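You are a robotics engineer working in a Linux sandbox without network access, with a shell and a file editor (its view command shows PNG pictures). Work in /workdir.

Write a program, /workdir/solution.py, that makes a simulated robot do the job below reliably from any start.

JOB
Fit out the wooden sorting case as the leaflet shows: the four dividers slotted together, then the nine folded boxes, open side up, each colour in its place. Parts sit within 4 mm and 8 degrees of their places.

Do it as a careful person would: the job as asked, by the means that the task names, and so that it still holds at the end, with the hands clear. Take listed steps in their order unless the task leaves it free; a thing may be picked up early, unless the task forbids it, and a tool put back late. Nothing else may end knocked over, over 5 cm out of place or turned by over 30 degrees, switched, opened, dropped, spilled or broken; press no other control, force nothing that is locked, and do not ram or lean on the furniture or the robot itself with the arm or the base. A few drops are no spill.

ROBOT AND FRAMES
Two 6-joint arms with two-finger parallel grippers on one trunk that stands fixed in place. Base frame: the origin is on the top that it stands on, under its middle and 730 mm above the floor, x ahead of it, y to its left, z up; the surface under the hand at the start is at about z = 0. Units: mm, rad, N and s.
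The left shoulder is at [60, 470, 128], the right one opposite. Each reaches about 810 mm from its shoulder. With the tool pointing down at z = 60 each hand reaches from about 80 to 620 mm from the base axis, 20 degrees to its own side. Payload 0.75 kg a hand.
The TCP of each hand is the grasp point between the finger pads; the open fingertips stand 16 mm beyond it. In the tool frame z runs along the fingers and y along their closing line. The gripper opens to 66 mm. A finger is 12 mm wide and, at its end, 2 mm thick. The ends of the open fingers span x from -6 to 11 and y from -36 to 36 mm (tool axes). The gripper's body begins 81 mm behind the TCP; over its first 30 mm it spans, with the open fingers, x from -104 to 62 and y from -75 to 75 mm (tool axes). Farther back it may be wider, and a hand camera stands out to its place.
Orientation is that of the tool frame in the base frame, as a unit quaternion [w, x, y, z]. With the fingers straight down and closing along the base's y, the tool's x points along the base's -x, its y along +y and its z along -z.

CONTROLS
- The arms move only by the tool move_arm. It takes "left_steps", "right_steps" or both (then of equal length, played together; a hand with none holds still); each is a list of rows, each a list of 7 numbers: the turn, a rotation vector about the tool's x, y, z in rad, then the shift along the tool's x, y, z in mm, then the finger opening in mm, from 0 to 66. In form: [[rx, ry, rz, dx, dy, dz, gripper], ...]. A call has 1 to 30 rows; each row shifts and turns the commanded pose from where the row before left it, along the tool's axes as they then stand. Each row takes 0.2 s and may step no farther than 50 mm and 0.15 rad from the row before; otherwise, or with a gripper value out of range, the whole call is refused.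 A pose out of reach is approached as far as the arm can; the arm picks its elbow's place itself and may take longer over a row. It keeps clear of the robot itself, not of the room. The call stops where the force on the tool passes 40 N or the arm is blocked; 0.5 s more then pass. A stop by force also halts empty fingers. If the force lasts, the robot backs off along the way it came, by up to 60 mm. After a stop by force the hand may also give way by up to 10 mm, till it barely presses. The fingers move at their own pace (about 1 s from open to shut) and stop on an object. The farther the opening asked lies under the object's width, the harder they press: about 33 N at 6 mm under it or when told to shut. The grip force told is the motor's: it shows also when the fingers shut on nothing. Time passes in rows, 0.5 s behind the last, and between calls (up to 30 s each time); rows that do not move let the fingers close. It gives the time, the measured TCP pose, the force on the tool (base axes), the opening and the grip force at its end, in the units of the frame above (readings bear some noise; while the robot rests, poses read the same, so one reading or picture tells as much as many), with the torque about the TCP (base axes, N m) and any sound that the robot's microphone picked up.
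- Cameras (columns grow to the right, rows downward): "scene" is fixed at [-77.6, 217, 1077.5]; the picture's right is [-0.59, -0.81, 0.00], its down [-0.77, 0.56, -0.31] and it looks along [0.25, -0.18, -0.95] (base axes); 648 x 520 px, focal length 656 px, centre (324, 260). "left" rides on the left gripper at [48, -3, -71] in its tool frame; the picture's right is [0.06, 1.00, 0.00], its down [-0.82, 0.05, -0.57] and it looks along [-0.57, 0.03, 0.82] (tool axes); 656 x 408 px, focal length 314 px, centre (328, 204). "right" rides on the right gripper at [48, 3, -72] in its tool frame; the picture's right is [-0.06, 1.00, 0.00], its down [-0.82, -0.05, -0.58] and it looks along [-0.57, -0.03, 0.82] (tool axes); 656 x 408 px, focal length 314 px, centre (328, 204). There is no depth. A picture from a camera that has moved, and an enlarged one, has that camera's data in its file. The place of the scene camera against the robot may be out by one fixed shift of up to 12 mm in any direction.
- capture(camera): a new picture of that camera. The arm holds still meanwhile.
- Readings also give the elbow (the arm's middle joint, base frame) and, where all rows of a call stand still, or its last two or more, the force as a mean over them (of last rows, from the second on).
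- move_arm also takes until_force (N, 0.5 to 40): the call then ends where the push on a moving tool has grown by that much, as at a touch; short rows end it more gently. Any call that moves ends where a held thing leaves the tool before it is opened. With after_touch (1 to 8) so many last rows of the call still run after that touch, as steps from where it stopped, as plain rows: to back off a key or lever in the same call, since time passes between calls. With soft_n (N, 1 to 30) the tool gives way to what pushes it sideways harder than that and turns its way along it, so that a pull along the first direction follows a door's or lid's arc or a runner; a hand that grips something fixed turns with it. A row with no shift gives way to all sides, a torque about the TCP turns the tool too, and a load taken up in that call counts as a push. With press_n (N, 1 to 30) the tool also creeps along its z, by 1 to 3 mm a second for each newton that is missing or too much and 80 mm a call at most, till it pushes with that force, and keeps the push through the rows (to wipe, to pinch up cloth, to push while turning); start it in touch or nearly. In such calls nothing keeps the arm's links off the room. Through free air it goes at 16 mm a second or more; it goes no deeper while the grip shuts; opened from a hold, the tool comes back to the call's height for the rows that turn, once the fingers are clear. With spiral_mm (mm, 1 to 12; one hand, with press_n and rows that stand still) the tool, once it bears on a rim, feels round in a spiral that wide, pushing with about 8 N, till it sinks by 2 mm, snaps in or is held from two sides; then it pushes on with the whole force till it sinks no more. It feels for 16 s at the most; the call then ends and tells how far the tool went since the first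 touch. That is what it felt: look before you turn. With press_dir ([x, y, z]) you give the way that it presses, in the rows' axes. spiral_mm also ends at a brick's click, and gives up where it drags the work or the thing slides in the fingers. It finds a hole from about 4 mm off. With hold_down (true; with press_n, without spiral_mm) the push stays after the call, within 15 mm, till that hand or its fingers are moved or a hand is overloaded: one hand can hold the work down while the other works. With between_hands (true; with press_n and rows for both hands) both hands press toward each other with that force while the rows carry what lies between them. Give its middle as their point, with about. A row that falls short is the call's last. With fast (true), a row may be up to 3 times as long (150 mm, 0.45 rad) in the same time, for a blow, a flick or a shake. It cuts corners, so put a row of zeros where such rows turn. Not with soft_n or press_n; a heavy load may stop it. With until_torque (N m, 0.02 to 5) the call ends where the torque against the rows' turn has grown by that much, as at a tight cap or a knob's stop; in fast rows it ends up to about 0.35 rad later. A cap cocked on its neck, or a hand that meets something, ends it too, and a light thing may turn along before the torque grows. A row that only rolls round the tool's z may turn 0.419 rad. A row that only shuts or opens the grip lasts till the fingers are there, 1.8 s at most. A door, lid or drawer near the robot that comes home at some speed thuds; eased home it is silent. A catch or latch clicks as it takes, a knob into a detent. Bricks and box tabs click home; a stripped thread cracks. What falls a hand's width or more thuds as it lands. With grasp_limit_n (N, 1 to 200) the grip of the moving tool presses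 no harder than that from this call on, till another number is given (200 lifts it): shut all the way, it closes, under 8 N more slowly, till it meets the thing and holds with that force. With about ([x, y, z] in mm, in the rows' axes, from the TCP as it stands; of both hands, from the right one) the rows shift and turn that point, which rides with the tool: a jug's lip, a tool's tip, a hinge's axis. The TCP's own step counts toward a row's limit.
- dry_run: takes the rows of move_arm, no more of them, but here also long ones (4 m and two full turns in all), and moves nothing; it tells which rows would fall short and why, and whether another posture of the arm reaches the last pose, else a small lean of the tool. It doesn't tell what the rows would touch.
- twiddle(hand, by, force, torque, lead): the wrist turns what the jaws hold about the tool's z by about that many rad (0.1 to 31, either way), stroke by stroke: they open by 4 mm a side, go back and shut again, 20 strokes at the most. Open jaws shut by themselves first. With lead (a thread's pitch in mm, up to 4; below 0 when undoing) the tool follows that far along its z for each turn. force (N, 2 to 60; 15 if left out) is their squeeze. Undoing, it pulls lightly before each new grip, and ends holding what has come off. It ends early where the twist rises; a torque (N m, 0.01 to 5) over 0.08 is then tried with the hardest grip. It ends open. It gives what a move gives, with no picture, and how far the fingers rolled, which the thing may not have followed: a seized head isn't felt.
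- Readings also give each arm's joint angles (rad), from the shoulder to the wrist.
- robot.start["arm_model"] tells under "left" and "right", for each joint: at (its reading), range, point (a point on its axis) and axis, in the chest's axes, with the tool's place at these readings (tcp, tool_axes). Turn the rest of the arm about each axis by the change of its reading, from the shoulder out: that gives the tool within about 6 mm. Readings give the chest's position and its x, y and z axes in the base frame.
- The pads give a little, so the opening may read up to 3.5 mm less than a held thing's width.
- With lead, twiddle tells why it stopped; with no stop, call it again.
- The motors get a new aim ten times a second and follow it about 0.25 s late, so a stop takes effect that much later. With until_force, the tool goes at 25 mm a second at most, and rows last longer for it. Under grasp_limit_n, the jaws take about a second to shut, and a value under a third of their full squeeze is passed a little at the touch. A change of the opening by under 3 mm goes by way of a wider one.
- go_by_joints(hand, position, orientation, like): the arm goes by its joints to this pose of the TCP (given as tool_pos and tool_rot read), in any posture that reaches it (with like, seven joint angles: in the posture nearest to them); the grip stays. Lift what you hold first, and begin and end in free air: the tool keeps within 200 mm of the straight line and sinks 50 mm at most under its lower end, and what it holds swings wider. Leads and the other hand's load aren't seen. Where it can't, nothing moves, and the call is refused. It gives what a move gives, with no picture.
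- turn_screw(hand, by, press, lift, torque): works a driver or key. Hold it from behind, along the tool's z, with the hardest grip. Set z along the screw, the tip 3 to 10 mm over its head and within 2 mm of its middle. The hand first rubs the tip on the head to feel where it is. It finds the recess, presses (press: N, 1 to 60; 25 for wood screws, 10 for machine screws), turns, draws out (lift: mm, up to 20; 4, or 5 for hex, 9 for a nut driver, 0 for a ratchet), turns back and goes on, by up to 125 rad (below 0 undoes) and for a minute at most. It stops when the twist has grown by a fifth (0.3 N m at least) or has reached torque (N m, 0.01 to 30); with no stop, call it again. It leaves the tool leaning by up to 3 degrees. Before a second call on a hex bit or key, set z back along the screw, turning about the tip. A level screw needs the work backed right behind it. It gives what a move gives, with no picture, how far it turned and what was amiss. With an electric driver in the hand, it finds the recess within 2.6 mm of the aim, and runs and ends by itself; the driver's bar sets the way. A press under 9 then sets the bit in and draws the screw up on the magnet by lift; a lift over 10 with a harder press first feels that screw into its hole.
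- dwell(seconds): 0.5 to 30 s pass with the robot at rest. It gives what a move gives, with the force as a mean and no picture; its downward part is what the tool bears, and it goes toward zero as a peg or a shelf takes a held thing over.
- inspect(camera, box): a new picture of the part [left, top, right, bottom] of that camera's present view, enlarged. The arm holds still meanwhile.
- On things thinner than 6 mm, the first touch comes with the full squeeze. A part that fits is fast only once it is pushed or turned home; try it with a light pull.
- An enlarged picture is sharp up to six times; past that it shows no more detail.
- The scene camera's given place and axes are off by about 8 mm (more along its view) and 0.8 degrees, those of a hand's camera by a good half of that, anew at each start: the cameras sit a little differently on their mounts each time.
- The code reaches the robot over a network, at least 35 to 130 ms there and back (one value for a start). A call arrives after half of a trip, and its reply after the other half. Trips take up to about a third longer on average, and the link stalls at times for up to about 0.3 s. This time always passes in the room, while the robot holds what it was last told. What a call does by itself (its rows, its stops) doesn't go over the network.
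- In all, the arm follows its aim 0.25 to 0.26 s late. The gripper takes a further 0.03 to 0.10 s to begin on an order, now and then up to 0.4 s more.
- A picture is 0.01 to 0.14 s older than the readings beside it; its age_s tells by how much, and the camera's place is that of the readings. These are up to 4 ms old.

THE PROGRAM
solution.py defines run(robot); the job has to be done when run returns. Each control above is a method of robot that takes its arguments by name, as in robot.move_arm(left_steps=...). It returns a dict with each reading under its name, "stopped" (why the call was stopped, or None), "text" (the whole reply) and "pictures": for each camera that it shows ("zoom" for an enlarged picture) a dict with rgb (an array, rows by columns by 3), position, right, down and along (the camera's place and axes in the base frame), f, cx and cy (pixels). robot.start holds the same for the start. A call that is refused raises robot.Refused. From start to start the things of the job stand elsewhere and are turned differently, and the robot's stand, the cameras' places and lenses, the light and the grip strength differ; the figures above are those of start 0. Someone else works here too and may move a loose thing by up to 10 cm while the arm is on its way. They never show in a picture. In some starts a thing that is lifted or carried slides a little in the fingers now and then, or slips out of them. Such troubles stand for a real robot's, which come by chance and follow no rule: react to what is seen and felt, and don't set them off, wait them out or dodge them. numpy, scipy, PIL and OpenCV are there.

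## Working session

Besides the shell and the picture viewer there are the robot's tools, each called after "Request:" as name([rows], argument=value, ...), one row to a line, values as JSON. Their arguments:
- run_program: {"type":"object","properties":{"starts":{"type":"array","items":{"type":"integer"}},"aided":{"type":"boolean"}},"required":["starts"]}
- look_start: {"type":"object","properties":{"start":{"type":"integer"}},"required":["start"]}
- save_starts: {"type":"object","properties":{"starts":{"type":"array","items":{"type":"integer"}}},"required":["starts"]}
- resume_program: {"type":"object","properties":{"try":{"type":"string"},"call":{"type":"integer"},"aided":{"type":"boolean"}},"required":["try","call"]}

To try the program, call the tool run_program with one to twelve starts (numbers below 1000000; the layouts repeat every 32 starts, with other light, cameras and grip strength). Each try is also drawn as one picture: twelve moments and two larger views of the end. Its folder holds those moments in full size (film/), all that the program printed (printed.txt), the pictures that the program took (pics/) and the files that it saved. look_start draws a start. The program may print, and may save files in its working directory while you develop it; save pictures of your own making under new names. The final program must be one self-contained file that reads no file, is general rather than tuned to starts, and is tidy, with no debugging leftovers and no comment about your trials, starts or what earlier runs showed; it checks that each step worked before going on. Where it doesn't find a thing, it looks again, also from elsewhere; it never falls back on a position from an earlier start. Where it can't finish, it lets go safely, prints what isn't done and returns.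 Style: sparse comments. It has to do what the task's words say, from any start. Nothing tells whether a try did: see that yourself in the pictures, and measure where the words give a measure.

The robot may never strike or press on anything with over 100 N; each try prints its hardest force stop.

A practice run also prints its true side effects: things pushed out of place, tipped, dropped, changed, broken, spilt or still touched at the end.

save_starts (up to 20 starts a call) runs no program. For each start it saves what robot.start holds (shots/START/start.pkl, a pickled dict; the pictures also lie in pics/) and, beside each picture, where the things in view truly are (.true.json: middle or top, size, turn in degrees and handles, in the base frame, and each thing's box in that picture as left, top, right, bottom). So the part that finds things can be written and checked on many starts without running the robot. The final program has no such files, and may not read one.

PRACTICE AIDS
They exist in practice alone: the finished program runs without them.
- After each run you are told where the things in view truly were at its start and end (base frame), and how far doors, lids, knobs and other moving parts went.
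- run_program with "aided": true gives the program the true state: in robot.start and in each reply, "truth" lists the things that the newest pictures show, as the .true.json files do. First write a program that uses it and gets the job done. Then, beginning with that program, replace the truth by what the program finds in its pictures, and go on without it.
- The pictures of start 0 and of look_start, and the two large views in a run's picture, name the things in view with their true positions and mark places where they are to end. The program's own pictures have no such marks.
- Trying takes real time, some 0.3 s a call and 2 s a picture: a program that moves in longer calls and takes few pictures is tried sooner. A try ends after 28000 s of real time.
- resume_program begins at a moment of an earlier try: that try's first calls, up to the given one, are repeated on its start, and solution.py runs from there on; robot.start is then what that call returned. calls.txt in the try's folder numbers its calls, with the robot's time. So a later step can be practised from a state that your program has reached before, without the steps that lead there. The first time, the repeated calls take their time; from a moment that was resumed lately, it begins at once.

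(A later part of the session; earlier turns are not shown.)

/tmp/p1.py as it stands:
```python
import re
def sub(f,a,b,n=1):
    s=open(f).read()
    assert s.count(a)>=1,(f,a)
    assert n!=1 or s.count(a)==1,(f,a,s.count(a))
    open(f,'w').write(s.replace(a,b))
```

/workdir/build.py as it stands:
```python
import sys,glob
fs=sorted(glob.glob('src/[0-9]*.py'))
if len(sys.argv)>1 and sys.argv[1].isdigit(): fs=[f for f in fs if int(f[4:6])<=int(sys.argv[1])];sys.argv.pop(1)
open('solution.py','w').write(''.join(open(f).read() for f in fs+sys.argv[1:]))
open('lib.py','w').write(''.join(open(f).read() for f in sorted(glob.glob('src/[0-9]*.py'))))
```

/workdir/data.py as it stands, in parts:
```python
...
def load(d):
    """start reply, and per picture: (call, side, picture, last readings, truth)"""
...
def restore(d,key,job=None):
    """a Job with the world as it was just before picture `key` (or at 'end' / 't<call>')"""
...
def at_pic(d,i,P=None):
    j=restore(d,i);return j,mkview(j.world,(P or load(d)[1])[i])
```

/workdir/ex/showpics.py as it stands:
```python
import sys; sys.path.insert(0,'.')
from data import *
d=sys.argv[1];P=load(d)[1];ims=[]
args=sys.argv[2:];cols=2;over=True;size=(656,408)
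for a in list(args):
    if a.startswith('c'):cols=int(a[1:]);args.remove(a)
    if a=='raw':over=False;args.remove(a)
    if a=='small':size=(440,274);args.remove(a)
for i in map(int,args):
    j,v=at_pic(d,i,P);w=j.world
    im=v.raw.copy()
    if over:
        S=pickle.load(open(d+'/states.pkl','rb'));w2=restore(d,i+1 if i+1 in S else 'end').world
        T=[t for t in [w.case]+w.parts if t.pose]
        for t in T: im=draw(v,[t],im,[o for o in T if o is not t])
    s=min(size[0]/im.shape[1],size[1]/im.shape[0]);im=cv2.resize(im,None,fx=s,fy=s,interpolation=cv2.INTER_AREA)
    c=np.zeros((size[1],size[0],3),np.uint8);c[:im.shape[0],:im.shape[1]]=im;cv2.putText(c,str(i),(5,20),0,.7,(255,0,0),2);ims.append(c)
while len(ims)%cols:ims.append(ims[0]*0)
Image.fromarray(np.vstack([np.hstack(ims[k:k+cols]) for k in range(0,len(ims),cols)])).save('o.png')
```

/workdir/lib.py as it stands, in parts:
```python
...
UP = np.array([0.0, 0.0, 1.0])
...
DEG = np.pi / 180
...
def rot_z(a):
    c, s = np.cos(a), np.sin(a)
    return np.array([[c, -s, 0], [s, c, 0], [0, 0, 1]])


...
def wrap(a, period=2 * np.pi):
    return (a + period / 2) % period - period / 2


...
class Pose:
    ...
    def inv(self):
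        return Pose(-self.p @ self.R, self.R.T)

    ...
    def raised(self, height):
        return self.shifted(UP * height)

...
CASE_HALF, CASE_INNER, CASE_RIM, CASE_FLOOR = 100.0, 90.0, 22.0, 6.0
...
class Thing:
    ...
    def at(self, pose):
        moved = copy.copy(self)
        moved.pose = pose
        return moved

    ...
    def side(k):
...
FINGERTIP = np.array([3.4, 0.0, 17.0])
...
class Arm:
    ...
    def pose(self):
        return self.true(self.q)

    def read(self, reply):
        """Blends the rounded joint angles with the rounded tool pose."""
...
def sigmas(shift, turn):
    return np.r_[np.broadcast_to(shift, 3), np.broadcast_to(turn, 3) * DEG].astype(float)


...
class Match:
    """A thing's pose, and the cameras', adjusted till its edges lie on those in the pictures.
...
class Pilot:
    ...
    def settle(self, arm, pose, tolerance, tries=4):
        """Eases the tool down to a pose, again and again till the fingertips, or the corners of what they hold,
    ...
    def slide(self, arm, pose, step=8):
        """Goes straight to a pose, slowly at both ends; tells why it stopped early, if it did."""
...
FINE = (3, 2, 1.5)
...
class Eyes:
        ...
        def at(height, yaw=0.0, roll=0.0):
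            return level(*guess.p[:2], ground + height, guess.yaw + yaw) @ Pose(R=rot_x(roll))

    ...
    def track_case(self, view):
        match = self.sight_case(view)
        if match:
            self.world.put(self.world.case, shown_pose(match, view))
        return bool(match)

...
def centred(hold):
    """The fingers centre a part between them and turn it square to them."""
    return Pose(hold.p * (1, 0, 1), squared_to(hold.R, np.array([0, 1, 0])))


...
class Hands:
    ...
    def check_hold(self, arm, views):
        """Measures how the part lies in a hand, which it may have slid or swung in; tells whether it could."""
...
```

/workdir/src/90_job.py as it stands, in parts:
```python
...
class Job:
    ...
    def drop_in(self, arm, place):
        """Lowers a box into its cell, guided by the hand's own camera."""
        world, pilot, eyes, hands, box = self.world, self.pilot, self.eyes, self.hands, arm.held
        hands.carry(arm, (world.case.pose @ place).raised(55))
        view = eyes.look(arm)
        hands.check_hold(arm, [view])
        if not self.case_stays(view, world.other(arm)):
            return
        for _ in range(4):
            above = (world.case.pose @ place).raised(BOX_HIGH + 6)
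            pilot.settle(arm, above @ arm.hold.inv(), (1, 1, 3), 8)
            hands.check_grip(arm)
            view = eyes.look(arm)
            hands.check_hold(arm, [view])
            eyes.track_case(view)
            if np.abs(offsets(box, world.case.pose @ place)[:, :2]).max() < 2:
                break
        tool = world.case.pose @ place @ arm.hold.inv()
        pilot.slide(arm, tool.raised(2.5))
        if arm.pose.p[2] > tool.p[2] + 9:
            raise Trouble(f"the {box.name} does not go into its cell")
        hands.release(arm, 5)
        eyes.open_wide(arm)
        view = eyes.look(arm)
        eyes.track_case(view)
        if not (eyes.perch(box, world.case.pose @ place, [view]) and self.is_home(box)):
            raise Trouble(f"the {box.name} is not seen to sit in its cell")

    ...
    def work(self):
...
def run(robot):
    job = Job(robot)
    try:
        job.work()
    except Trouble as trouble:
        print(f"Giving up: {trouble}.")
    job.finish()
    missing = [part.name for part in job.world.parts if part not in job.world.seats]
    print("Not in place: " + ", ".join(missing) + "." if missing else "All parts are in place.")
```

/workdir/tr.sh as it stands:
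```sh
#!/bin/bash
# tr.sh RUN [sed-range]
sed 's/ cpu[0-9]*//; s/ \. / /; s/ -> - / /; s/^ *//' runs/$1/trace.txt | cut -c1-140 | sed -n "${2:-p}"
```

```bash
cd /workdir && cat > ex/hold.py <<'E'
import sys,re; sys.path.insert(0,'.')
from data import *
def cases(runs):
    for d in runs:
        L=open(d+'/trace.txt').read().split('\n');st,P=load(d);shut=None;k=0
        for l in L:
            if ' shut ' in l: k=0
            if 'check_hold' in l:
                i=int(l.split()[2][1:]);j=restore(d,i);arm=next(a for a in j.world.arms if a.held)
                if arm.held.kind!='box':continue
                yield d,i,k,P,l;k+=1
def true_rel(P,i,name):
    T=P[i]['truth'];c=next(t for t in T if t['name']=='wooden sorting case');b=next(t for t in T if t['name']==name.split()[0]+' card cell')
    return np.array(b['centre'])-c['centre'],b['yaw']-c['yaw'],b['tilt']
def est_rel(w,pose,case):
    return pose.p-(case.p+11*UP),(pose.yaw-case.yaw)/DEG,np.arccos(pose.R[2,2])/DEG
if __name__=='__main__':
  for d,i,k,P,l in cases(sorted(glob.glob('runs/023_*'))):
    j,v=at_pic(d,i,P);w=j.world;arm=v.owner;box=arm.held
    t=true_rel(P,i,box.name);h0=arm.hold;j.eyes.track_case(v);e0=est_rel(w,arm.pose@h0,w.case.pose)
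    j.hands.check_hold(arm,[v]);e1=est_rel(w,box.pose,w.case.pose)
    R=arm.pose.R@np.eye(3);yaw=rot_z(np.arctan2(R[1,1],R[0,1])-np.pi/2)
    f=lambda e:'%s y%4.1f t%2.0f'%(((e[0]-t[0])@yaw).round(1),wrap(e[1]-t[1],90),e[2])
    print(d[-7:],i,k,'%-6s'%box.name.split()[0],arm.side[0],'prior',f(e0),' fit',f(e1),' true tilt',t[2])
E
python ex/hold.py > /tmp/hold.txt; wc -l /tmp/hold.txt; sed 's/  */ /g' /tmp/hold.txt | head -135
```

```text
116 /tmp/hold.txt
_start0 96 0 red l prior [-0.3 -1.3 -3.4] y 0.4 t 1 fit [ 0.2 -1.2 -1.1] y 0.9 t 2 true tilt 2
_start0 97 1 red l prior [-0.3 -1. -1.1] y 0.0 t 0 fit [-0. -0.9 -0.8] y 0.1 t 0 true tilt 2
_start0 101 0 orange l prior [ 0.4 0.1 -2.9] y-0.5 t 0 fit [ 0.4 0. -1.2] y-0.2 t 3 true tilt 3
_start0 102 1 orange l prior [ 0.9 -0.5 -1.1] y-0.1 t 0 fit [ 0.9 -0.1 -1. ] y-0.0 t 0 true tilt 0
_start0 106 0 yellow r prior [ 0.4 -1.2 -1.4] y 0.4 t 0 fit [-0.4 -0.7 0.6] y 1.0 t 1 true tilt 1
_start0 107 1 yellow r prior [-1. -0.2 1.3] y 1.0 t 0 fit [-0.9 0.2 1.7] y 0.1 t 1 true tilt 2
_start0 113 0 green l prior [-0.7 0.4 6.3] y 0.0 t 0 fit [ 1.4 -0.2 -0.9] y 0.6 t 4 true tilt 3
_start0 114 1 green l prior [-0. -1.4 -0.3] y 0.9 t 0 fit [ 0.6 -0.8 -1.1] y 0.7 t 0 true tilt 1
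_start0 118 0 teal r prior [ 0.6 0.6 -3.4] y 0.6 t 0 fit [ 0.8 0.2 -0.5] y 0.4 t 1 true tilt 1
_start0 119 1 teal r prior [ 0.9 -0.8 -0.6] y 0.1 t 0 fit [ 0.3 -0.2 -1.1] y 0.2 t 0 true tilt 1
_start0 123 0 blue r prior [-0.5 0.6 -2. ] y-0.1 t 0 fit [ 0.6 -0.3 0.1] y-0.5 t 1 true tilt 1
_start0 124 1 blue r prior [ 0.3 -0.1 0. ] y 0.1 t 0 fit [0.6 0.1 0.5] y 0.1 t 1 true tilt 2
_start0 130 0 purple l prior [-1. 0.8 2.1] y 0.1 t 0 fit [ 0.7 0. -0.8] y-0.2 t 2 true tilt 2
_start0 131 1 purple l prior [ 0.8 -1.2 -1.2] y 0.2 t 0 fit [ 1.5 -1.1 -1.5] y 0.6 t 1 true tilt 1
_start0 135 0 pink r prior [ 0.2 0.3 -3.2] y 0.9 t 0 fit [ 0.2 -0.4 -0.9] y 0.4 t 2 true tilt 1
_start0 136 1 pink r prior [ 0.3 -0.2 0.3] y 0.1 t 0 fit [-0.2 -0.3 -0.2] y 0.1 t 0 true tilt 1
_start0 140 0 white r prior [-1.2 0.9 3.3] y-0.2 t 0 fit [-0.2 -0.2 -0.1] y-0.1 t 2 true tilt 2
_start0 141 1 white r prior [-0.3 -0.6 0.6] y 0.1 t 0 fit [-0.6 0.1 -0. ] y-0.0 t 2 true tilt 2
start10 98 0 red l prior [-2.6 0.4 1. ] y 0.2 t 0 fit [-1.8 -0.5 0.8] y 0.6 t 1 true tilt 2
start10 99 1 red l prior [-1.4 -1. 0.9] y 0.9 t 0 fit [-2.9 -0.1 2. ] y 1.1 t 1 true tilt 2
start10 110 0 red l prior [-3. 1. 3.1] y 1.1 t 0 fit [-1. 0.2 -1.1] y 0.4 t 3 true tilt 2
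start10 111 1 red l prior [-0.8 -0.7 -1.2] y 0.2 t 0 fit [-0.7 -0.6 -1.2] y 0.7 t 1 true tilt 1
start10 117 0 orange l prior [ 0.9 0.3 -2.1] y 0.5 t 1 fit [ 1.2 0.2 -0.9] y-0.1 t 1 true tilt 1
start10 118 1 orange l prior [ 1.5 0.3 -0.7] y-0.2 t 0 fit [ 0.8 0. -0.7] y 0.1 t 1 true tilt 1
start10 124 0 yellow l prior [-0.8 -0.4 -4.8] y 0.0 t 1 fit [ 0.9 -0.8 0.6] y 0.3 t 2 true tilt 0
start10 125 1 yellow l prior [ 1.8 -0.4 0.8] y 0.0 t 0 fit [ 1.2 -0.2 0.3] y-0.0 t 0 true tilt 2
start10 129 0 green l prior [-0.4 -0. -2.2] y 0.2 t 0 fit [ 0. 0.1 -0.4] y 0.1 t 1 true tilt 1
start10 130 1 green l prior [-0.2 0. -0.4] y-0.1 t 0 fit [-0.6 0.1 -0. ] y 0.1 t 0 true tilt 2
start10 136 0 teal l prior [-0.7 -0. -1.7] y-0.8 t 1 fit [ 0.2 0.5 -0.4] y-0.7 t 2 true tilt 1
start10 137 1 teal l prior [ 1.1 -0.2 -0.8] y-0.1 t 0 fit [ 0.6 -0.2 -0.4] y-0.0 t 1 true tilt 1
start10 143 0 blue l prior [-0.1 0.3 -2.1] y-0.2 t 0 fit [-0.6 -0.2 -0.8] y-0.2 t 1 true tilt 2
start10 144 1 blue l prior [-1.2 0.2 -0.1] y-0.0 t 0 fit [-1. 0. -0.2] y-0.0 t 0 true tilt 1
start10 148 0 purple r prior [ 1.6 -1.4 -2. ] y 0.1 t 0 fit [-0.3 -0.7 -1.6] y-0.1 t 2 true tilt 2
start10 149 1 purple r prior [-1.1 -0.6 -0.6] y-0.0 t 0 fit [-0.4 -0.7 -1. ] y 0.0 t 0 true tilt 1
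start10 153 0 pink r prior [ 0.4 1. -0.5] y 0.1 t 1 fit [ 0.8 0.6 -0. ] y 0.2 t 2 true tilt 1
start10 154 1 pink r prior [ 0.6 1.2 -0.2] y 0.0 t 0 fit [ 0.6 1.1 -0.3] y 0.0 t 0 true tilt 2
start10 158 0 white r prior [-0.2 1.5 1.5] y-0.2 t 0 fit [-0.1 0.8 0.2] y-0.0 t 2 true tilt 2
start10 159 1 white r prior [0.2 0.3 1.9] y-0.2 t 0 fit [0.2 1.2 0.8] y-0.3 t 0 true tilt 2
start13 98 0 red l prior [-0.4 0.3 -3. ] y 0.6 t 1 fit [ 1.2 -0.2 -0.3] y 0.9 t 1 true tilt 4
start13 99 1 red l prior [1.7 0.5 0.9] y 0.2 t 0 fit [1.4 0.8 0.9] y 0.2 t 0 true tilt 2
start13 108 0 orange l prior [ 2. 0.1 -2.5] y 0.4 t 0 fit [ 0.6 -0. 0.1] y 0.7 t 3 true tilt 1
start13 109 1 orange l prior [1.4 0.3 1.1] y-0.0 t 0 fit [1.1 0.1 0.8] y-0.0 t 0 true tilt 2
start13 113 0 yellow r prior [-0.6 -0.7 -0.5] y 0.3 t 1 fit [-0. -0.8 -2.3] y-0.1 t 6 true tilt 3
start13 114 1 yellow r prior [-1.4 -0.6 -1.9] y 0.2 t 0 fit [-1.1 -0.6 -1.9] y 0.0 t 0 true tilt 2
start13 115 2 yellow r prior [-1.3 -0.2 -1.3] y-0.2 t 1 fit [-0.1 0. -0.8] y-0.4 t 4 true tilt 4
start13 116 3 yellow r prior [-0.6 -0.4 -3. ] y 0.2 t 0 fit [-0.3 -0.1 -2.5] y 0.3 t 0 true tilt 1
start13 122 0 green l prior [ 1.4 2.1 -2.1] y 0.0 t 0 fit [ 0.4 1.5 -0.2] y 0.4 t 2 true tilt 0
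start13 123 1 green l prior [0.6 0. 1. ] y-0.1 t 0 fit [0.7 0.4 0.6] y-0.1 t 0 true tilt 2
start13 129 0 teal l prior [ 0.1 0.5 -4.8] y 0.6 t 0 fit [ 0.3 0.6 -1. ] y 0.4 t 0 true tilt 1
start13 130 1 teal l prior [ 0.9 -0.5 0.5] y-0.2 t 0 fit [ 0.7 -0.3 0.3] y-0.0 t 1 true tilt 1
start13 134 0 blue l prior [-1.9 -0.2 -2.2] y-0.1 t 0 fit [-0.9 -0.4 -0.9] y 0.1 t 1 true tilt 1
start13 135 1 blue l prior [ 0.6 1. -0.3] y 0.0 t 1 fit [ 0.4 0.6 -0.3] y-0.1 t 1 true tilt 2
start13 141 0 purple l prior [ 2.2 0.5 -1.8] y 0.4 t 0 fit [ 1.5 0.3 -0.2] y 0.6 t 2 true tilt 1
start13 142 1 purple l prior [-0.3 0.4 -0.4] y 0.1 t 0 fit [-0.3 0.6 -0.3] y 0.2 t 1 true tilt 1
start13 146 0 pink r prior [-0.6 -0. -1.5] y 0.4 t 0 fit [-0.7 -0.7 -0.4] y 0.4 t 1 true tilt 1
start13 147 1 pink r prior [ 1.4 -1.2 0.5] y-0.0 t 1 fit [ 1.1 -0.7 0.2] y 0.3 t 1 true tilt 2
start13 151 0 white r prior [-0.3 0.9 -3.5] y 0.2 t 0 fit [ 0.4 -0. -1.4] y-0.1 t 1 true tilt 0
start13 152 1 white r prior [ 0.3 -1.5 0.6] y 0.3 t 0 fit [ 0.5 -1.4 0.5] y 0.0 t 1 true tilt 1
start28 92 0 red l prior [0.3 0.2 2.5] y-0.2 t 0 fit [-0.9 0.3 2.4] y-0.8 t 4 true tilt 3
start28 93 1 red l prior [-0.5 -0.4 1.5] y 0.1 t 0 fit [-0.9 -0.4 2.4] y 2.1 t 4 true tilt 6
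start28 104 0 red l prior [0.3 0.6 0.8] y 0.8 t 0 fit [ 1.7 -0.1 -0.6] y 0.4 t 3 true tilt 3
start28 105 1 red l prior [ 0.1 -0.5 -0.7] y 0.9 t 0 fit [ 0.7 -0.2 -0.3] y 1.2 t 1 true tilt 1
start28 111 0 orange l prior [-0. 0.7 -5.1] y 0.4 t 0 fit [ 0. -0.1 -0.7] y 0.2 t 2 true tilt 1
start28 112 1 orange l prior [ 0.7 -0.4 -0.6] y 0.1 t 0 fit [ 0.6 0.6 -0.6] y 0.3 t 2 true tilt 2
start28 116 0 yellow l prior [ 0.4 -0.1 -3.2] y-0.1 t 1 fit [ 0. -0.1 -0.8] y 0.0 t 1 true tilt 1
start28 117 1 yellow l prior [ 1.3 0.1 -1. ] y-0.0 t 0 fit [ 1. 0.1 -1. ] y-0.1 t 0 true tilt 1
start28 123 0 green l prior [-1. 0. -1.3] y 0.3 t 0 fit [-0.2 -0.4 -0.6] y 0.5 t 2 true tilt 1
start28 124 1 green l prior [ 0.8 -0.7 -0.8] y 0.7 t 0 fit [ 0.4 -0.6 -1. ] y 0.7 t 0 true tilt 1
start28 130 0 teal l prior [-0.3 0.1 -2.1] y 0.5 t 0 fit [ 0.2 -0.1 -0.3] y-0.1 t 1 true tilt 1
start28 131 1 teal l prior [0.6 0.2 0. ] y-0.2 t 0 fit [ 0.1 0.3 -0.4] y 0.0 t 0 true tilt 1
start28 135 0 blue r prior [-1. -0.7 -2.1] y 0.3 t 0 fit [ 0.5 -0.6 -0.3] y 0.4 t 1 true tilt 1
start28 136 1 blue r prior [ 1. -0.3 -0.3] y 1.0 t 0 fit [ 0.2 -0.1 -0.5] y 0.9 t 0 true tilt 1
start28 140 0 purple l prior [ 0.6 0.8 -2.8] y 0.0 t 0 fit [ 0.8 1. -0.5] y-0.0 t 3 true tilt 0
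start28 141 1 purple l prior [0.9 0.6 0.1] y-0.0 t 0 fit [ 0.9 0.7 -0.7] y 0.2 t 2 true tilt 2
start28 145 0 pink l prior [ 0.9 0. -1. ] y 0.5 t 0 fit [0.4 0.3 0.3] y 0.6 t 2 true tilt 2
start28 146 1 pink l prior [1. 0.8 1.1] y-0.1 t 0 fit [1.3 0.3 0.4] y 0.2 t 0 true tilt 2
start28 150 0 white r prior [-0.6 1.1 -1.3] y 0.9 t 0 fit [-0.2 0.9 -0.8] y 0.4 t 2 true tilt 1
start28 151 1 white r prior [-0.8 0.2 -0.5] y-0.3 t 1 fit [-0.7 0.5 -0.4] y-0.3 t 0 true tilt 1
start36 105 0 red l prior [ 2. 0.1 -3.3] y-0.3 t 0 fit [ 1.5 -0.1 -0.4] y 0.0 t 1 true tilt 2
start36 106 1 red l prior [ 1.1 -0.9 -0.3] y-0.2 t 0 fit [ 1. -0.5 -0.2] y-0.1 t 0 true tilt 2
start36 112 0 orange l prior [ 1.4 0.2 -0.9] y-0.4 t 0 fit [ 1. 0.1 -0.9] y-0.2 t 1 true tilt 2
start36 113 1 orange l prior [ 0.8 -0.7 -0.1] y-0.2 t 0 fit [ 0.2 -0.6 0.7] y 0.1 t 1 true tilt 1
start36 117 0 yellow r prior [ 1.1 -0.5 -0.4] y 0.1 t 1 fit [ 1.7 -0.5 -0.9] y 0.0 t 1 true tilt 2
start36 118 1 yellow r prior [-0.1 -0.5 0.7] y-0.3 t 0 fit [ 0.2 -0.4 -0.3] y-0.2 t 1 true tilt 1
start36 124 0 green l prior [ 3.6 0. -3.4] y-0.1 t 0 fit [ 2.6 0. -0.2] y 0.1 t 2 true tilt 2
start36 125 1 green l prior [ 0.5 -1.5 -1.6] y 0.0 t 0 fit [ 1. -0.7 -1. ] y 0.1 t 0 true tilt 1
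start36 131 0 teal l prior [ 0.8 -0.5 0.3] y-0.4 t 0 fit [ 2.5 0. -1.3] y 0.1 t 2 true tilt 2
start36 132 1 teal l prior [ 1.3 -0.7 -0.7] y-0.1 t 0 fit [ 1.4 -1. -0.8] y-0.2 t 0 true tilt 1
start36 136 0 blue l prior [-1.2 -1.2 -1.3] y 0.8 t 1 fit [-0.2 -1.4 -1.1] y 0.5 t 0 true tilt 2
start36 137 1 blue l prior [ 0.4 -0.3 -1.8] y 0.6 t 0 fit [ 0. -0.2 -0.8] y 0.5 t 1 true tilt 2
start36 143 0 purple l prior [-1.6 -2.1 7.5] y 0.0 t 0 fit [-0.8 -2. 1.3] y 0.2 t 1 true tilt 1
start36 144 1 purple l prior [ 0.2 -1.1 0.4] y-0.1 t 0 fit [ 0.1 -1.4 0.7] y-0.2 t 0 true tilt 3
start36 148 0 pink r prior [ 0.3 0.5 -2.3] y 0.1 t 0 fit [-0.3 0.2 -0.4] y-0.2 t 1 true tilt 1
start36 150 1 pink r prior [ 1. 1.4 -0. ] y-0.2 t 0 fit [0.6 1.6 0.2] y 0.3 t 1 true tilt 1
start36 151 2 pink r prior [ 1.7 2.2 -2.9] y 1.1 t 0 fit [ 1.3 1.6 -0.4] y 0.1 t 5 true tilt 7
start36 153 3 pink r prior [-0.7 0.4 0.9] y 0.1 t 0 fit [-0.8 0.5 0.4] y 0.3 t 0 true tilt 2
start36 157 0 white r prior [ 1.2 1.2 -2.8] y 0.1 t 1 fit [ 0.6 0.8 -1. ] y-0.0 t 2 true tilt 1
start36 158 1 white r prior [-0.3 -0. 0.1] y 0.1 t 0 fit [-0. 0.3 0.1] y 0.1 t 0 true tilt 1
_start4 94 0 red l prior [-2.6 -0.4 -2.9] y-0.7 t 0 fit [-1. -0.6 -0.2] y-0.7 t 2 true tilt 2
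_start4 95 1 red l prior [-0.7 0.2 -0.4] y-0.2 t 1 fit [-1.3 -0.1 -0.5] y-0.3 t 0 true tilt 2
_start4 101 0 orange l prior [-1. -0.1 -3.4] y-0.7 t 0 fit [ 1.3 -0.5 -1.5] y-0.9 t 2 true tilt 2
_start4 102 1 orange l prior [ 1.6 -0. -1. ] y 0.2 t 0 fit [ 0.9 -0.4 0. ] y 0.4 t 0 true tilt 1
_start4 106 0 yellow r prior [ 0. 1. -1.] y-0.9 t 0 fit [-0.1 0.7 -1.9] y-1.1 t 2 true tilt 2
_start4 107 1 yellow r prior [ 0.4 0.6 -1.5] y-1.0 t 0 fit [ 0.7 0.6 -1.7] y-1.2 t 1 true tilt 1
_start4 113 0 green l prior [ 1.8 0.2 -3.3] y-0.9 t 0 fit [ 1.3 -0. -1.4] y-0.7 t 1 true tilt 1
_start4 114 1 green l prior [ 1.5 -0. -0.9] y-0.1 t 0 fit [ 1.7 0.4 -1. ] y 0.1 t 0 true tilt 1
_start4 120 0 teal l prior [ 0.2 0.5 -2.2] y-0.5 t 0 fit [ 1. -0.1 -0.8] y-0.4 t 1 true tilt 0
_start4 121 1 teal l prior [ 1.2 -0.4 -1.1] y-0.1 t 0 fit [ 1. -0. -0.6] y-0.1 t 0 true tilt 1
_start4 125 0 blue l prior [ 1.6 0.2 -3.7] y 0.5 t 1 fit [ 1.1 0.1 -0.8] y 0.3 t 0 true tilt 1
_start4 126 1 blue l prior [ 0.6 0.4 -1.1] y 0.3 t 0 fit [ 0.5 0.1 -0.7] y 0.4 t 0 true tilt 1
_start4 132 0 purple l prior [ 0.7 -1. -1.5] y 0.1 t 1 fit [ 0.6 -0.7 -0.4] y 0.1 t 1 true tilt 1
_start4 133 1 purple l prior [ 0.2 -0.1 -0.8] y-0.6 t 0 fit [ 0.4 -0.3 -0.9] y-0.5 t 0 true tilt 1
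_start4 137 0 pink r prior [ 0.3 -0.5 -3.4] y-0.0 t 0 fit [ 0.6 -0.7 -0.6] y-0.2 t 1 true tilt 1
_start4 139 1 pink r prior [ 1. -0.7 1. ] y-0.2 t 0 fit [ 0.1 -0.6 0.7] y 0.3 t 1 true tilt 1
_start4 143 0 white r prior [ 3.6 -0.2 -8.6] y 0.3 t 1 fit [ 0.4 -0.9 -1.8] y 0.5 t12 true tilt 11
_start4 144 1 white r prior [ 0.7 -0.4 -1.2] y 0.0 t 0 fit [ 0.1 -0.2 -0.5] y-0.4 t 2 true tilt 1
```

```bash
cd /workdir && python - <<'E'
from data import *
for d in sorted(glob.glob('runs/023_*')):
    st,P=load(d);last=None
    for i,p in enumerate(P):
        c=[t for t in p['truth'] if t['name']=='wooden sorting case']
        if c:
            now=np.r_[c[0]['centre'][:2],c[0]['yaw']]
            if last is not None and np.abs(now-last).max()>0: print(d,i,p['call'],last,'->',now)
            last=now
E
```

```text
runs/023_start10 126 343 [367.  76.   0.] -> [366.  76.   0.]
runs/023_start36 154 461 [308.  96. -90.] -> [309.  96. -90.]
runs/023_start4 145 412 [308.  96. -90.] -> [308.  92. -89.]
```

```bash
cd /workdir && ./tr.sh 023_start4 | tail -32; python - <<'E'
import pickle,numpy as np
L=pickle.load(open('runs/023_start4/log.pkl','rb'))
for i in range(404,414):
    n,kw,r=L[i]
    if 'right_tool_pos' in r: print(i,n,r['right_tool_pos'],r['right_wrist_force'],r['right_width'],r['right_joint angles'])
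E
python ex/showpics.py runs/023_start4 143 144 145 146
```

```text
716.0 c405 p143 case right (305.5 94.5 10.0 y-89.7 t0) s0.80 n138
718.3 c406 p143 settle right (241.1 32.3 78.0 y0.3 t169) 8 [ 0.3 -0.  -0. ]
718.3 c407 p144 check_hold right -> True (6.8 -0.3 13.5 y0.4 t169) in case (61.7 -60.5 53.2 y89.7 t2) 1 views s0.68 n317
718.3 c407 p144 case right None
720.3 c408 p144 slide right (240.3 32.9 46.8 y0.4 t169) [ 0.7 -0.   0.2]
724.2 c410 p144 slide right (241.0 34.2 111.7 y0.6 t169) 10 [ 1.2 -0.6 -1.6]
725.2 c412 p145 case right (305.6 90.8 9.9 y-88.8 t0) s0.90 n152
725.2 c412 p145 perch white box (245.6 28.1 29.1 y1.2 t0) -> True ('s0.78 n136', array([[ 0.9,  0.5,  0.3],       [ 0.9,  0.7, -0.1]]))
725.2 c412 p145 is_home white box -> True (60.7 -60.3 19.5 y90.0 t0)
725.2 c412 p145 > look_over .
733.9 c415 p146 > locate case
740.5 c417 p147 case left (305.7 90.3 8.7 y-88.7 t0) s0.91 n354
740.5 c418 p148 case scene (305.5 90.6 9.7 y-88.7 t0) s0.90 n963
740.5 c418 p148 case left (305.7 90.4 8.4 y-88.7 t0) s0.92 n530
740.5 c418 p148 perch red box (365.6 153.1 28.0 y-88.7 t0) -> True ('s0.84 n81', array([[-0.1, -0.4, -0. ],       [-0.1,  0. , -0. ]]))
740.5 c418 p148 is_home red box -> True (-61.4 61.1 19.5 y0.0 t0)
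740.5 c418 p148 perch orange box (367.0 91.8 28.2 y-88.7 t0) -> True ('s0.81 n72', array([[-0.3, -0.2,  0.4],       [-0.3,  0.3, -0.3]]))
740.5 c418 p148 is_home orange box -> True (-0.2 61.5 19.5 y0.0 t0)
740.5 c418 p148 perch yellow box (368.4 30.4 28.5 y-88.7 t0) -> True ('s0.91 n65', array([[ 0.1,  1.2, -0.2],       [ 0.1,  1.8, -0.4]]))
740.5 c418 p148 is_home yellow box -> True (61.5 62.8 19.5 y0.0 t0)
740.5 c418 p148 perch green box (304.3 151.7 27.9 y-88.7 t0) -> True ('s0.81 n87', array([[-0.4, -0.3, -0.2],       [-0.4, -0.2, -0.1]]))
740.5 c418 p148 is_home green box -> True (-61.8 -0.2 19.5 y0.0 t0)
740.5 c418 p148 perch teal box (305.6 90.4 28.2 y-88.7 t0) -> True ('s0.94 n76', array([[-1.6,  0.1, -0. ],       [-1.6,  0.3, -0.3]]))
740.5 c418 p148 is_home teal box -> True (-1.6 0.3 19.5 y0.0 t0)
740.5 c418 p148 perch blue box (307.0 29.1 28.4 y-88.7 t0) -> True ('s0.93 n63', array([[-0.7, -0.3, -0.3],       [-0.7, -0. , -0.6]]))
740.5 c418 p148 is_home blue box -> True (60.7 -0.1 19.5 y0.0 t0)
740.5 c418 p148 perch purple box (242.9 150.3 27.8 y-88.7 t0) -> True ('s0.92 n87', array([[-0.8, -0.1, -0.4],       [-0.8, -0. , -0.3]]))
740.5 c418 p148 is_home purple box -> True (-62.2 -61.4 19.5 y0.0 t0)
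740.5 c418 p148 perch pink box (244.3 89.0 28.1 y-88.7 t0) -> True ('s0.86 n95', array([[-1.1,  1.6,  0.5],       [-1.1,  1.3, -0.1]]))
740.5 c418 p148 is_home pink box -> True (-1.0 -59.8 19.5 y0.0 t0)
740.5 c418 p148 perch white box (245.7 27.7 28.4 y-88.7 t0) -> True ('s0.81 n283', array([[-0.5, -0.3,  0.9],       [-0.5, -0.1,  0.3]]))
740.5 c418 p148 is_home white box -> True (61.0 -61.4 19.5 y0.0 t0)
404 move_arm [241.4, 36.3, 105.8] [-6.3, -18.3, -4.2] 52.2 [1.23, 0.703, 0.0, 0.911, -0.012, 1.534, -1.894]
406 move_arm [242.2, 35.4, 77.3] [0.2, 1.8, 4.1] 52.2 [1.157, 0.757, 0.0, 0.92, 0.18, 1.525, -1.977]
408 move_arm [242.0, 35.9, 46.1] [-3.5, -7.2, 2.7] 52.2 [1.166, 0.801, 0.0, 0.941, 0.164, 1.482, -1.983]
409 move_arm [242.0, 36.4, 45.9] [5.4, 10.6, 1.3] 53.4 [1.166, 0.801, 0.0, 0.941, 0.164, 1.478, -1.983]
410 move_arm [243.0, 36.8, 109.4] [-4.9, -10.8, -5.2] 57.0 [1.166, 0.785, 0.0, 0.761, 0.159, 1.677, -1.951]
411 move_arm [243.0, 36.9, 109.6] [-1.1, -1.5, -1.5] 65.9 [1.166, 0.784, 0.0, 0.759, 0.159, 1.677, -1.951]
413 move_arm [243.1, 37.1, 110.4] [0.6, 0.0, -2.2] 65.9 [1.166, 0.784, 0.0, 0.759, 0.159, 1.677, -1.951]
```

View /workdir/o.png

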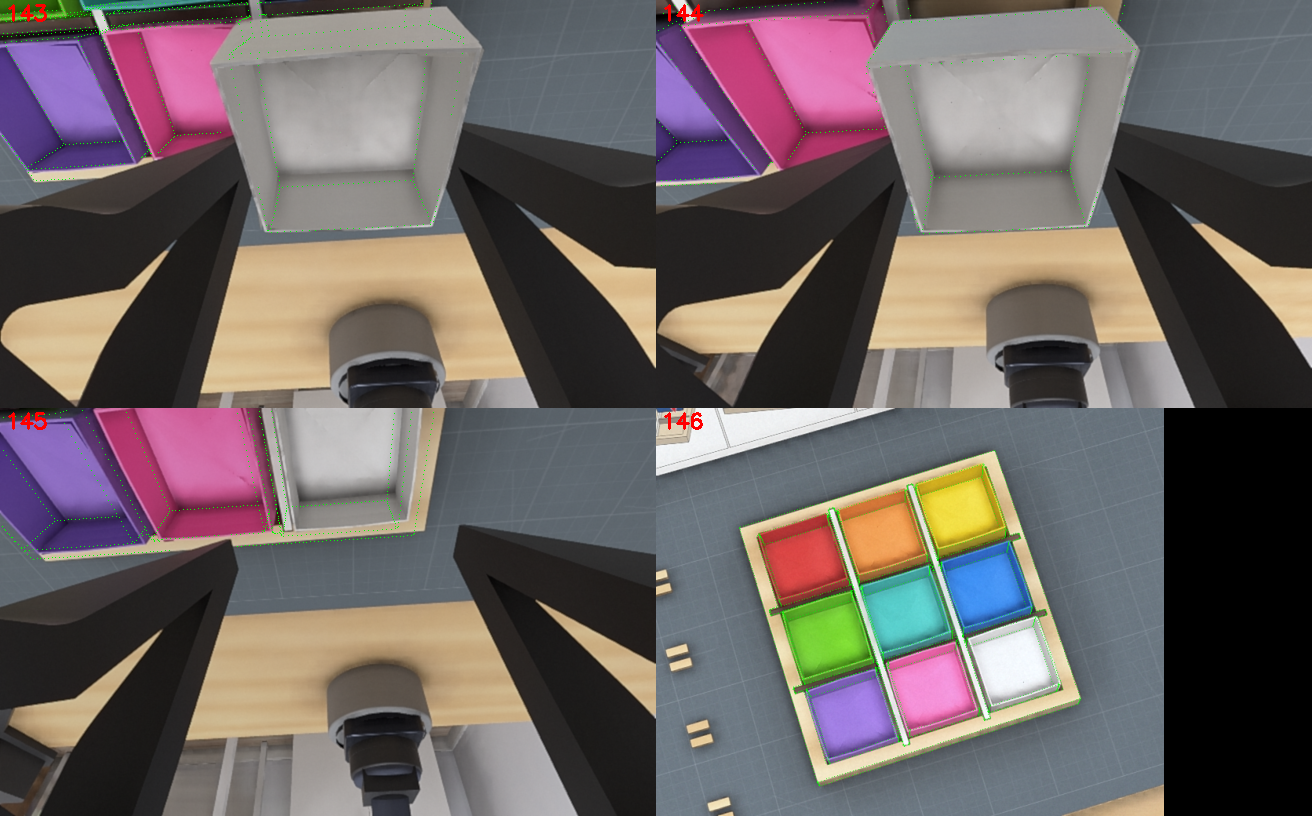

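```bash
cd /workdir && cat > ex/hold2.py <<'E'
import sys,re; sys.path.insert(0,'.'); sys.path.insert(0,'ex')
from hold import *
import lib
def variant(shape,keep,rough):
    s=copy.copy(shape);z=shape.edges[:,:,2];rim=z.min(1)>10;bottom=z.max(1)<-10
    s.edges=shape.edges[{'all':rim|~rim,'norim':~rim,'floor':bottom,'rim':rim,'flat':rim|bottom}[keep]];s.rough=rough;return s
out=collections.defaultdict(list);ids=[]
for d,i,k,P,l in cases(sorted(glob.glob('runs/023_*'))):
    j,v=at_pic(d,i,P);w=j.world;arm=v.owner;box=arm.held
    t=true_rel(P,i,box.name);j.eyes.track_case(v)
    j.hands.check_hold(arm,[v]);R=arm.pose.R;yaw=rot_z(np.arctan2(R[1,1],R[0,1])-np.pi/2)
    def err(p):
        e=est_rel(w,p,w.case.pose);return np.r_[(e[0]-t[0])@yaw,wrap(e[1]-t[1],90),e[2]-t[2]]
    out['now'].append(err(box.pose));ids.append((d[-7:],i,box.name))
    across=np.abs(arm.hold.R[1])>0.5
    for keep in('all','norim','floor','rim'):
      for rough in(0.4,):
        for nm,(sy,sa) in dict(loose=(5,4),mid=(0.4,0.7),tight=(0.1,0.15)).items():
            spread=np.where(np.r_[across,~across],sigmas(sy,sa),sigmas(5,4))
            b=box.at(arm.pose@centred(arm.hold));b.shape=variant(box.shape,keep,rough)
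            m=Match(b,[v],spread,sigmas(0.1,0.01),[w.case,*w.seats],(),(5,)+FINE+(1.5,1.5))
            out[keep,rough,nm].append(err(m.pose))
pickle.dump((dict(out),ids),open('/tmp/h2.pkl','wb'))
bad=[k for k,x in enumerate(ids) if x[:2] in(('start10',99),('start28',93),('start13',114),('start36',150))]
for k,E in out.items():
    E=np.array(E);print(k,'mean',E.mean(0),'sd',E.std(0),'max',np.abs(E).max(0))
for k,E in out.items():print(k,*np.array(E)[bad].round(1))
E
python ex/hold2.py
```

```text
now mean [ 0.33 -0.09 -0.4   0.12 -0.34] sd [0.84 0.62 0.85 0.45 0.98] max [2.86 2.02 2.48 2.08 2.97]
('all', 0.4, 'loose') mean [ 0.33 -0.09 -0.38  0.11 -0.36] sd [0.86 0.62 0.84 0.45 1.1 ] max [2.86 2.01 2.48 1.97 5.2 ]
('all', 0.4, 'mid') mean [ 0.32 -0.06 -0.37  0.13 -0.44] sd [0.86 0.63 0.85 0.43 1.08] max [2.86 2.02 2.52 1.69 5.45]
('all', 0.4, 'tight') mean [ 0.31  0.05 -0.26  0.14 -0.42] sd [0.87 0.68 0.88 0.44 1.17] max [3.08 2.04 3.22 1.29 5.78]
('norim', 0.4, 'loose') mean [ 0.34 -0.   -2.56  0.08  1.11] sd [0.99 0.65 1.15 0.41 1.19] max [3.59 1.74 6.22 1.56 5.79]
('norim', 0.4, 'mid') mean [ 0.34 -0.03 -2.5   0.11  0.9 ] sd [0.99 0.63 1.22 0.39 1.17] max [3.6  1.74 6.09 1.54 5.68]
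('norim', 0.4, 'tight') mean [ 0.31  0.04 -2.2   0.13  0.87] sd [0.99 0.68 1.56 0.43 1.21] max [3.45 2.22 5.94 1.26 5.71]
('floor', 0.4, 'loose') mean [ 0.43  0.19 -2.61 -0.01  1.69] sd [1.22 0.83 1.19 0.47 1.86] max [ 3.79  4.21  4.56  1.96 11.18]
('floor', 0.4, 'mid') mean [ 0.38 -0.05 -2.75  0.07  1.25] sd [1.24 0.61 1.1  0.43 1.55] max [3.79 1.79 4.51 2.03 7.9 ]
('floor', 0.4, 'tight') mean [ 0.36  0.05 -2.52  0.12  1.39] sd [1.29 0.69 1.85 0.44 1.67] max [5.03 2.31 9.3  1.31 7.92]
('rim', 0.4, 'loose') mean [ 0.46 -0.14 -0.23  0.03  0.16] sd [0.9  0.62 0.64 0.56 1.02] max [2.68 1.9  1.67 1.75 5.09]
('rim', 0.4, 'mid') mean [ 0.46 -0.1  -0.23  0.08 -0.11] sd [0.9  0.63 0.66 0.49 0.98] max [2.67 1.85 2.23 1.36 5.07]
('rim', 0.4, 'tight') mean [ 0.48  0.04 -0.26  0.13 -0.09] sd [0.9  0.7  0.69 0.45 1.26] max [2.69 2.16 2.16 1.42 5.32]
now [-2.9 -0.1  2.   1.1 -0.6] [-1.1 -0.6 -1.9  0.  -1.7] [-0.9 -0.4  2.4  2.1 -1.6] [0.6 1.6 0.2 0.3 0.4]
('all', 0.4, 'loose') [-2.9 -0.1  2.4  1.  -0.7] [-1.1 -0.6 -1.9  0.  -1.8] [-1.  -0.8  2.   2.  -5.2] [0.6 1.6 0.3 0.3 0.4]
('all', 0.4, 'mid') [-2.9 -0.1  2.2  1.1 -0.7] [-1.1 -0.6 -2.   0.1 -1.8] [-1.1 -0.7  2.1  1.7 -5.5] [0.6 1.6 0.3 0.3 0.2]
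('all', 0.4, 'tight') [-2.9 -0.1  2.4  0.8 -0.5] [-1.2 -0.5 -2.8  0.6 -1.3] [-1.1 -0.5  2.3  1.1 -5.8] [ 0.6  1.7  0.3  0.2 -0.3]
('norim', 0.4, 'loose') [-3.6  0.5  6.2  0.7 -0.5] [-0.9 -0.2 -3.2  0.5 -0.7] [-1.4  0.1 -1.5  1.6 -5.8] [ 0.8  1.6 -2.   0.2  1.7]
('norim', 0.4, 'mid') [-3.6  0.6  6.1  0.7 -1.1] [-1.  -0.3 -3.2  0.5 -1. ] [-1.4  0.  -1.5  1.5 -5.7] [ 0.8  1.6 -2.   0.2  1.7]
('norim', 0.4, 'tight') [-3.5 -0.1  5.9  0.6 -0.9] [-1.3 -0.5 -3.3  0.7 -1. ] [-1.2 -0.3 -1.7  1.1 -5.7] [ 0.8  1.7 -2.   0.2  1.7]
('floor', 0.4, 'loose') [-3.5  1.2  3.9  0.2  0.6] [-0.6 -0.5 -3.1  0.5 -0.3] [-2.2  0.2 -1.5  2.  -5.2] [ 1.   1.6 -2.3 -0.1  1.8]
('floor', 0.4, 'mid') [-3.8  0.5  3.5  0.6  0.6] [-0.6 -0.4 -3.1  0.6 -0.3] [-2.  -0.2 -1.3  2.  -5.5] [ 1.   1.6 -2.3 -0.   1.8]
('floor', 0.4, 'tight') [-5.   0.   4.3  0.6  2.7] [-0.6 -0.5 -3.1  0.7 -0.2] [-3.  -0.5  0.4  0.8 -1.1] [ 1.   1.7 -2.3  0.1  1.8]
('rim', 0.4, 'loose') [-2.5 -0.5  1.6  1.1  0.2] [-0.5 -0.7 -0.   0.1  0.5] [ 0.1 -0.1  0.5  1.6  0.2] [ 1.   1.5  0.2 -0.1 -0.5]
('rim', 0.4, 'mid') [-2.5 -0.4  1.5  1.2 -0.6] [-0.5 -0.5  0.1  0.5  0.5] [ 0.1 -0.3  0.3  1.1 -1.2] [ 0.9  1.6  0.3  0.  -0.5]
('rim', 0.4, 'tight') [-2.3 -0.2  1.3  0.7 -0.5] [-0.5 -0.5  0.1  0.7  0.5] [ 0.1 -0.4  0.2  0.8 -1.3] [ 1.   1.7  0.3  0.1 -0.3]
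```

```bash
cd /workdir && cat > /tmp/e3.py <<'E'
exec(open('/tmp/p1.py').read())
f='src/90_job.py'
sub(f,'''            pilot.settle(arm, above @ arm.hold.inv(), (1, 1, 3), 8)
''','''            pilot.settle(arm, above @ arm.hold.inv(), (0.7, 0.7, 3), 12)
''')
sub(f,'''[:, :2]).max() < 2:
                break
        tool = world.case.pose @ place @ arm.hold.inv()
        pilot.slide(arm, tool.raised(2.5))
        if arm.pose.p[2] > tool.p[2] + 9:
''','''[:, :2]).max() < 1.3:
                break
        tool = place @ arm.hold.inv()
        # The fingertips stay over the rim, or they would push the case as they open.
        tool = world.case.pose @ tool.raised(2.5 + max(CASE_RIM - (tool @ FINGERTIP)[2], 0))
        pilot.slide(arm, tool)
        if arm.pose.p[2] > tool.p[2] + 6.5:
''')
sub(f,'''        job.work()
    except Trouble as trouble:
''','''        job.work()
    except Exception as trouble:
''')
E
python /tmp/e3.py && python build.py dbg/log.py && python -c "import solution" && sed -n '/def drop_in/,/def watch_slot/p' src/90_job.py
```

```text
    def drop_in(self, arm, place):
        """Lowers a box into its cell, guided by the hand's own camera."""
        world, pilot, eyes, hands, box = self.world, self.pilot, self.eyes, self.hands, arm.held
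        hands.carry(arm, (world.case.pose @ place).raised(55))
        view = eyes.look(arm)
        hands.check_hold(arm, [view])
        if not self.case_stays(view, world.other(arm)):
            return
        for _ in range(4):
            above = (world.case.pose @ place).raised(BOX_HIGH + 6)
            pilot.settle(arm, above @ arm.hold.inv(), (0.7, 0.7, 3), 12)
            hands.check_grip(arm)
            view = eyes.look(arm)
            hands.check_hold(arm, [view])
            eyes.track_case(view)
            if np.abs(offsets(box, world.case.pose @ place)[:, :2]).max() < 1.3:
                break
        tool = place @ arm.hold.inv()
        # The fingertips stay over the rim, or they would push the case as they open.
        tool = world.case.pose @ tool.raised(2.5 + max(CASE_RIM - (tool @ FINGERTIP)[2], 0))
        pilot.slide(arm, tool)
        if arm.pose.p[2] > tool.p[2] + 6.5:
            raise Trouble(f"the {box.name} does not go into its cell")
        hands.release(arm, 5)
        eyes.open_wide(arm)
        view = eyes.look(arm)
        eyes.track_case(view)
        if not (eyes.perch(box, world.case.pose @ place, [view]) and self.is_home(box)):
            raise Trouble(f"the {box.name} is not seen to sit in its cell")

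    def watch_slot(self, holder, target, earlier=None):
```

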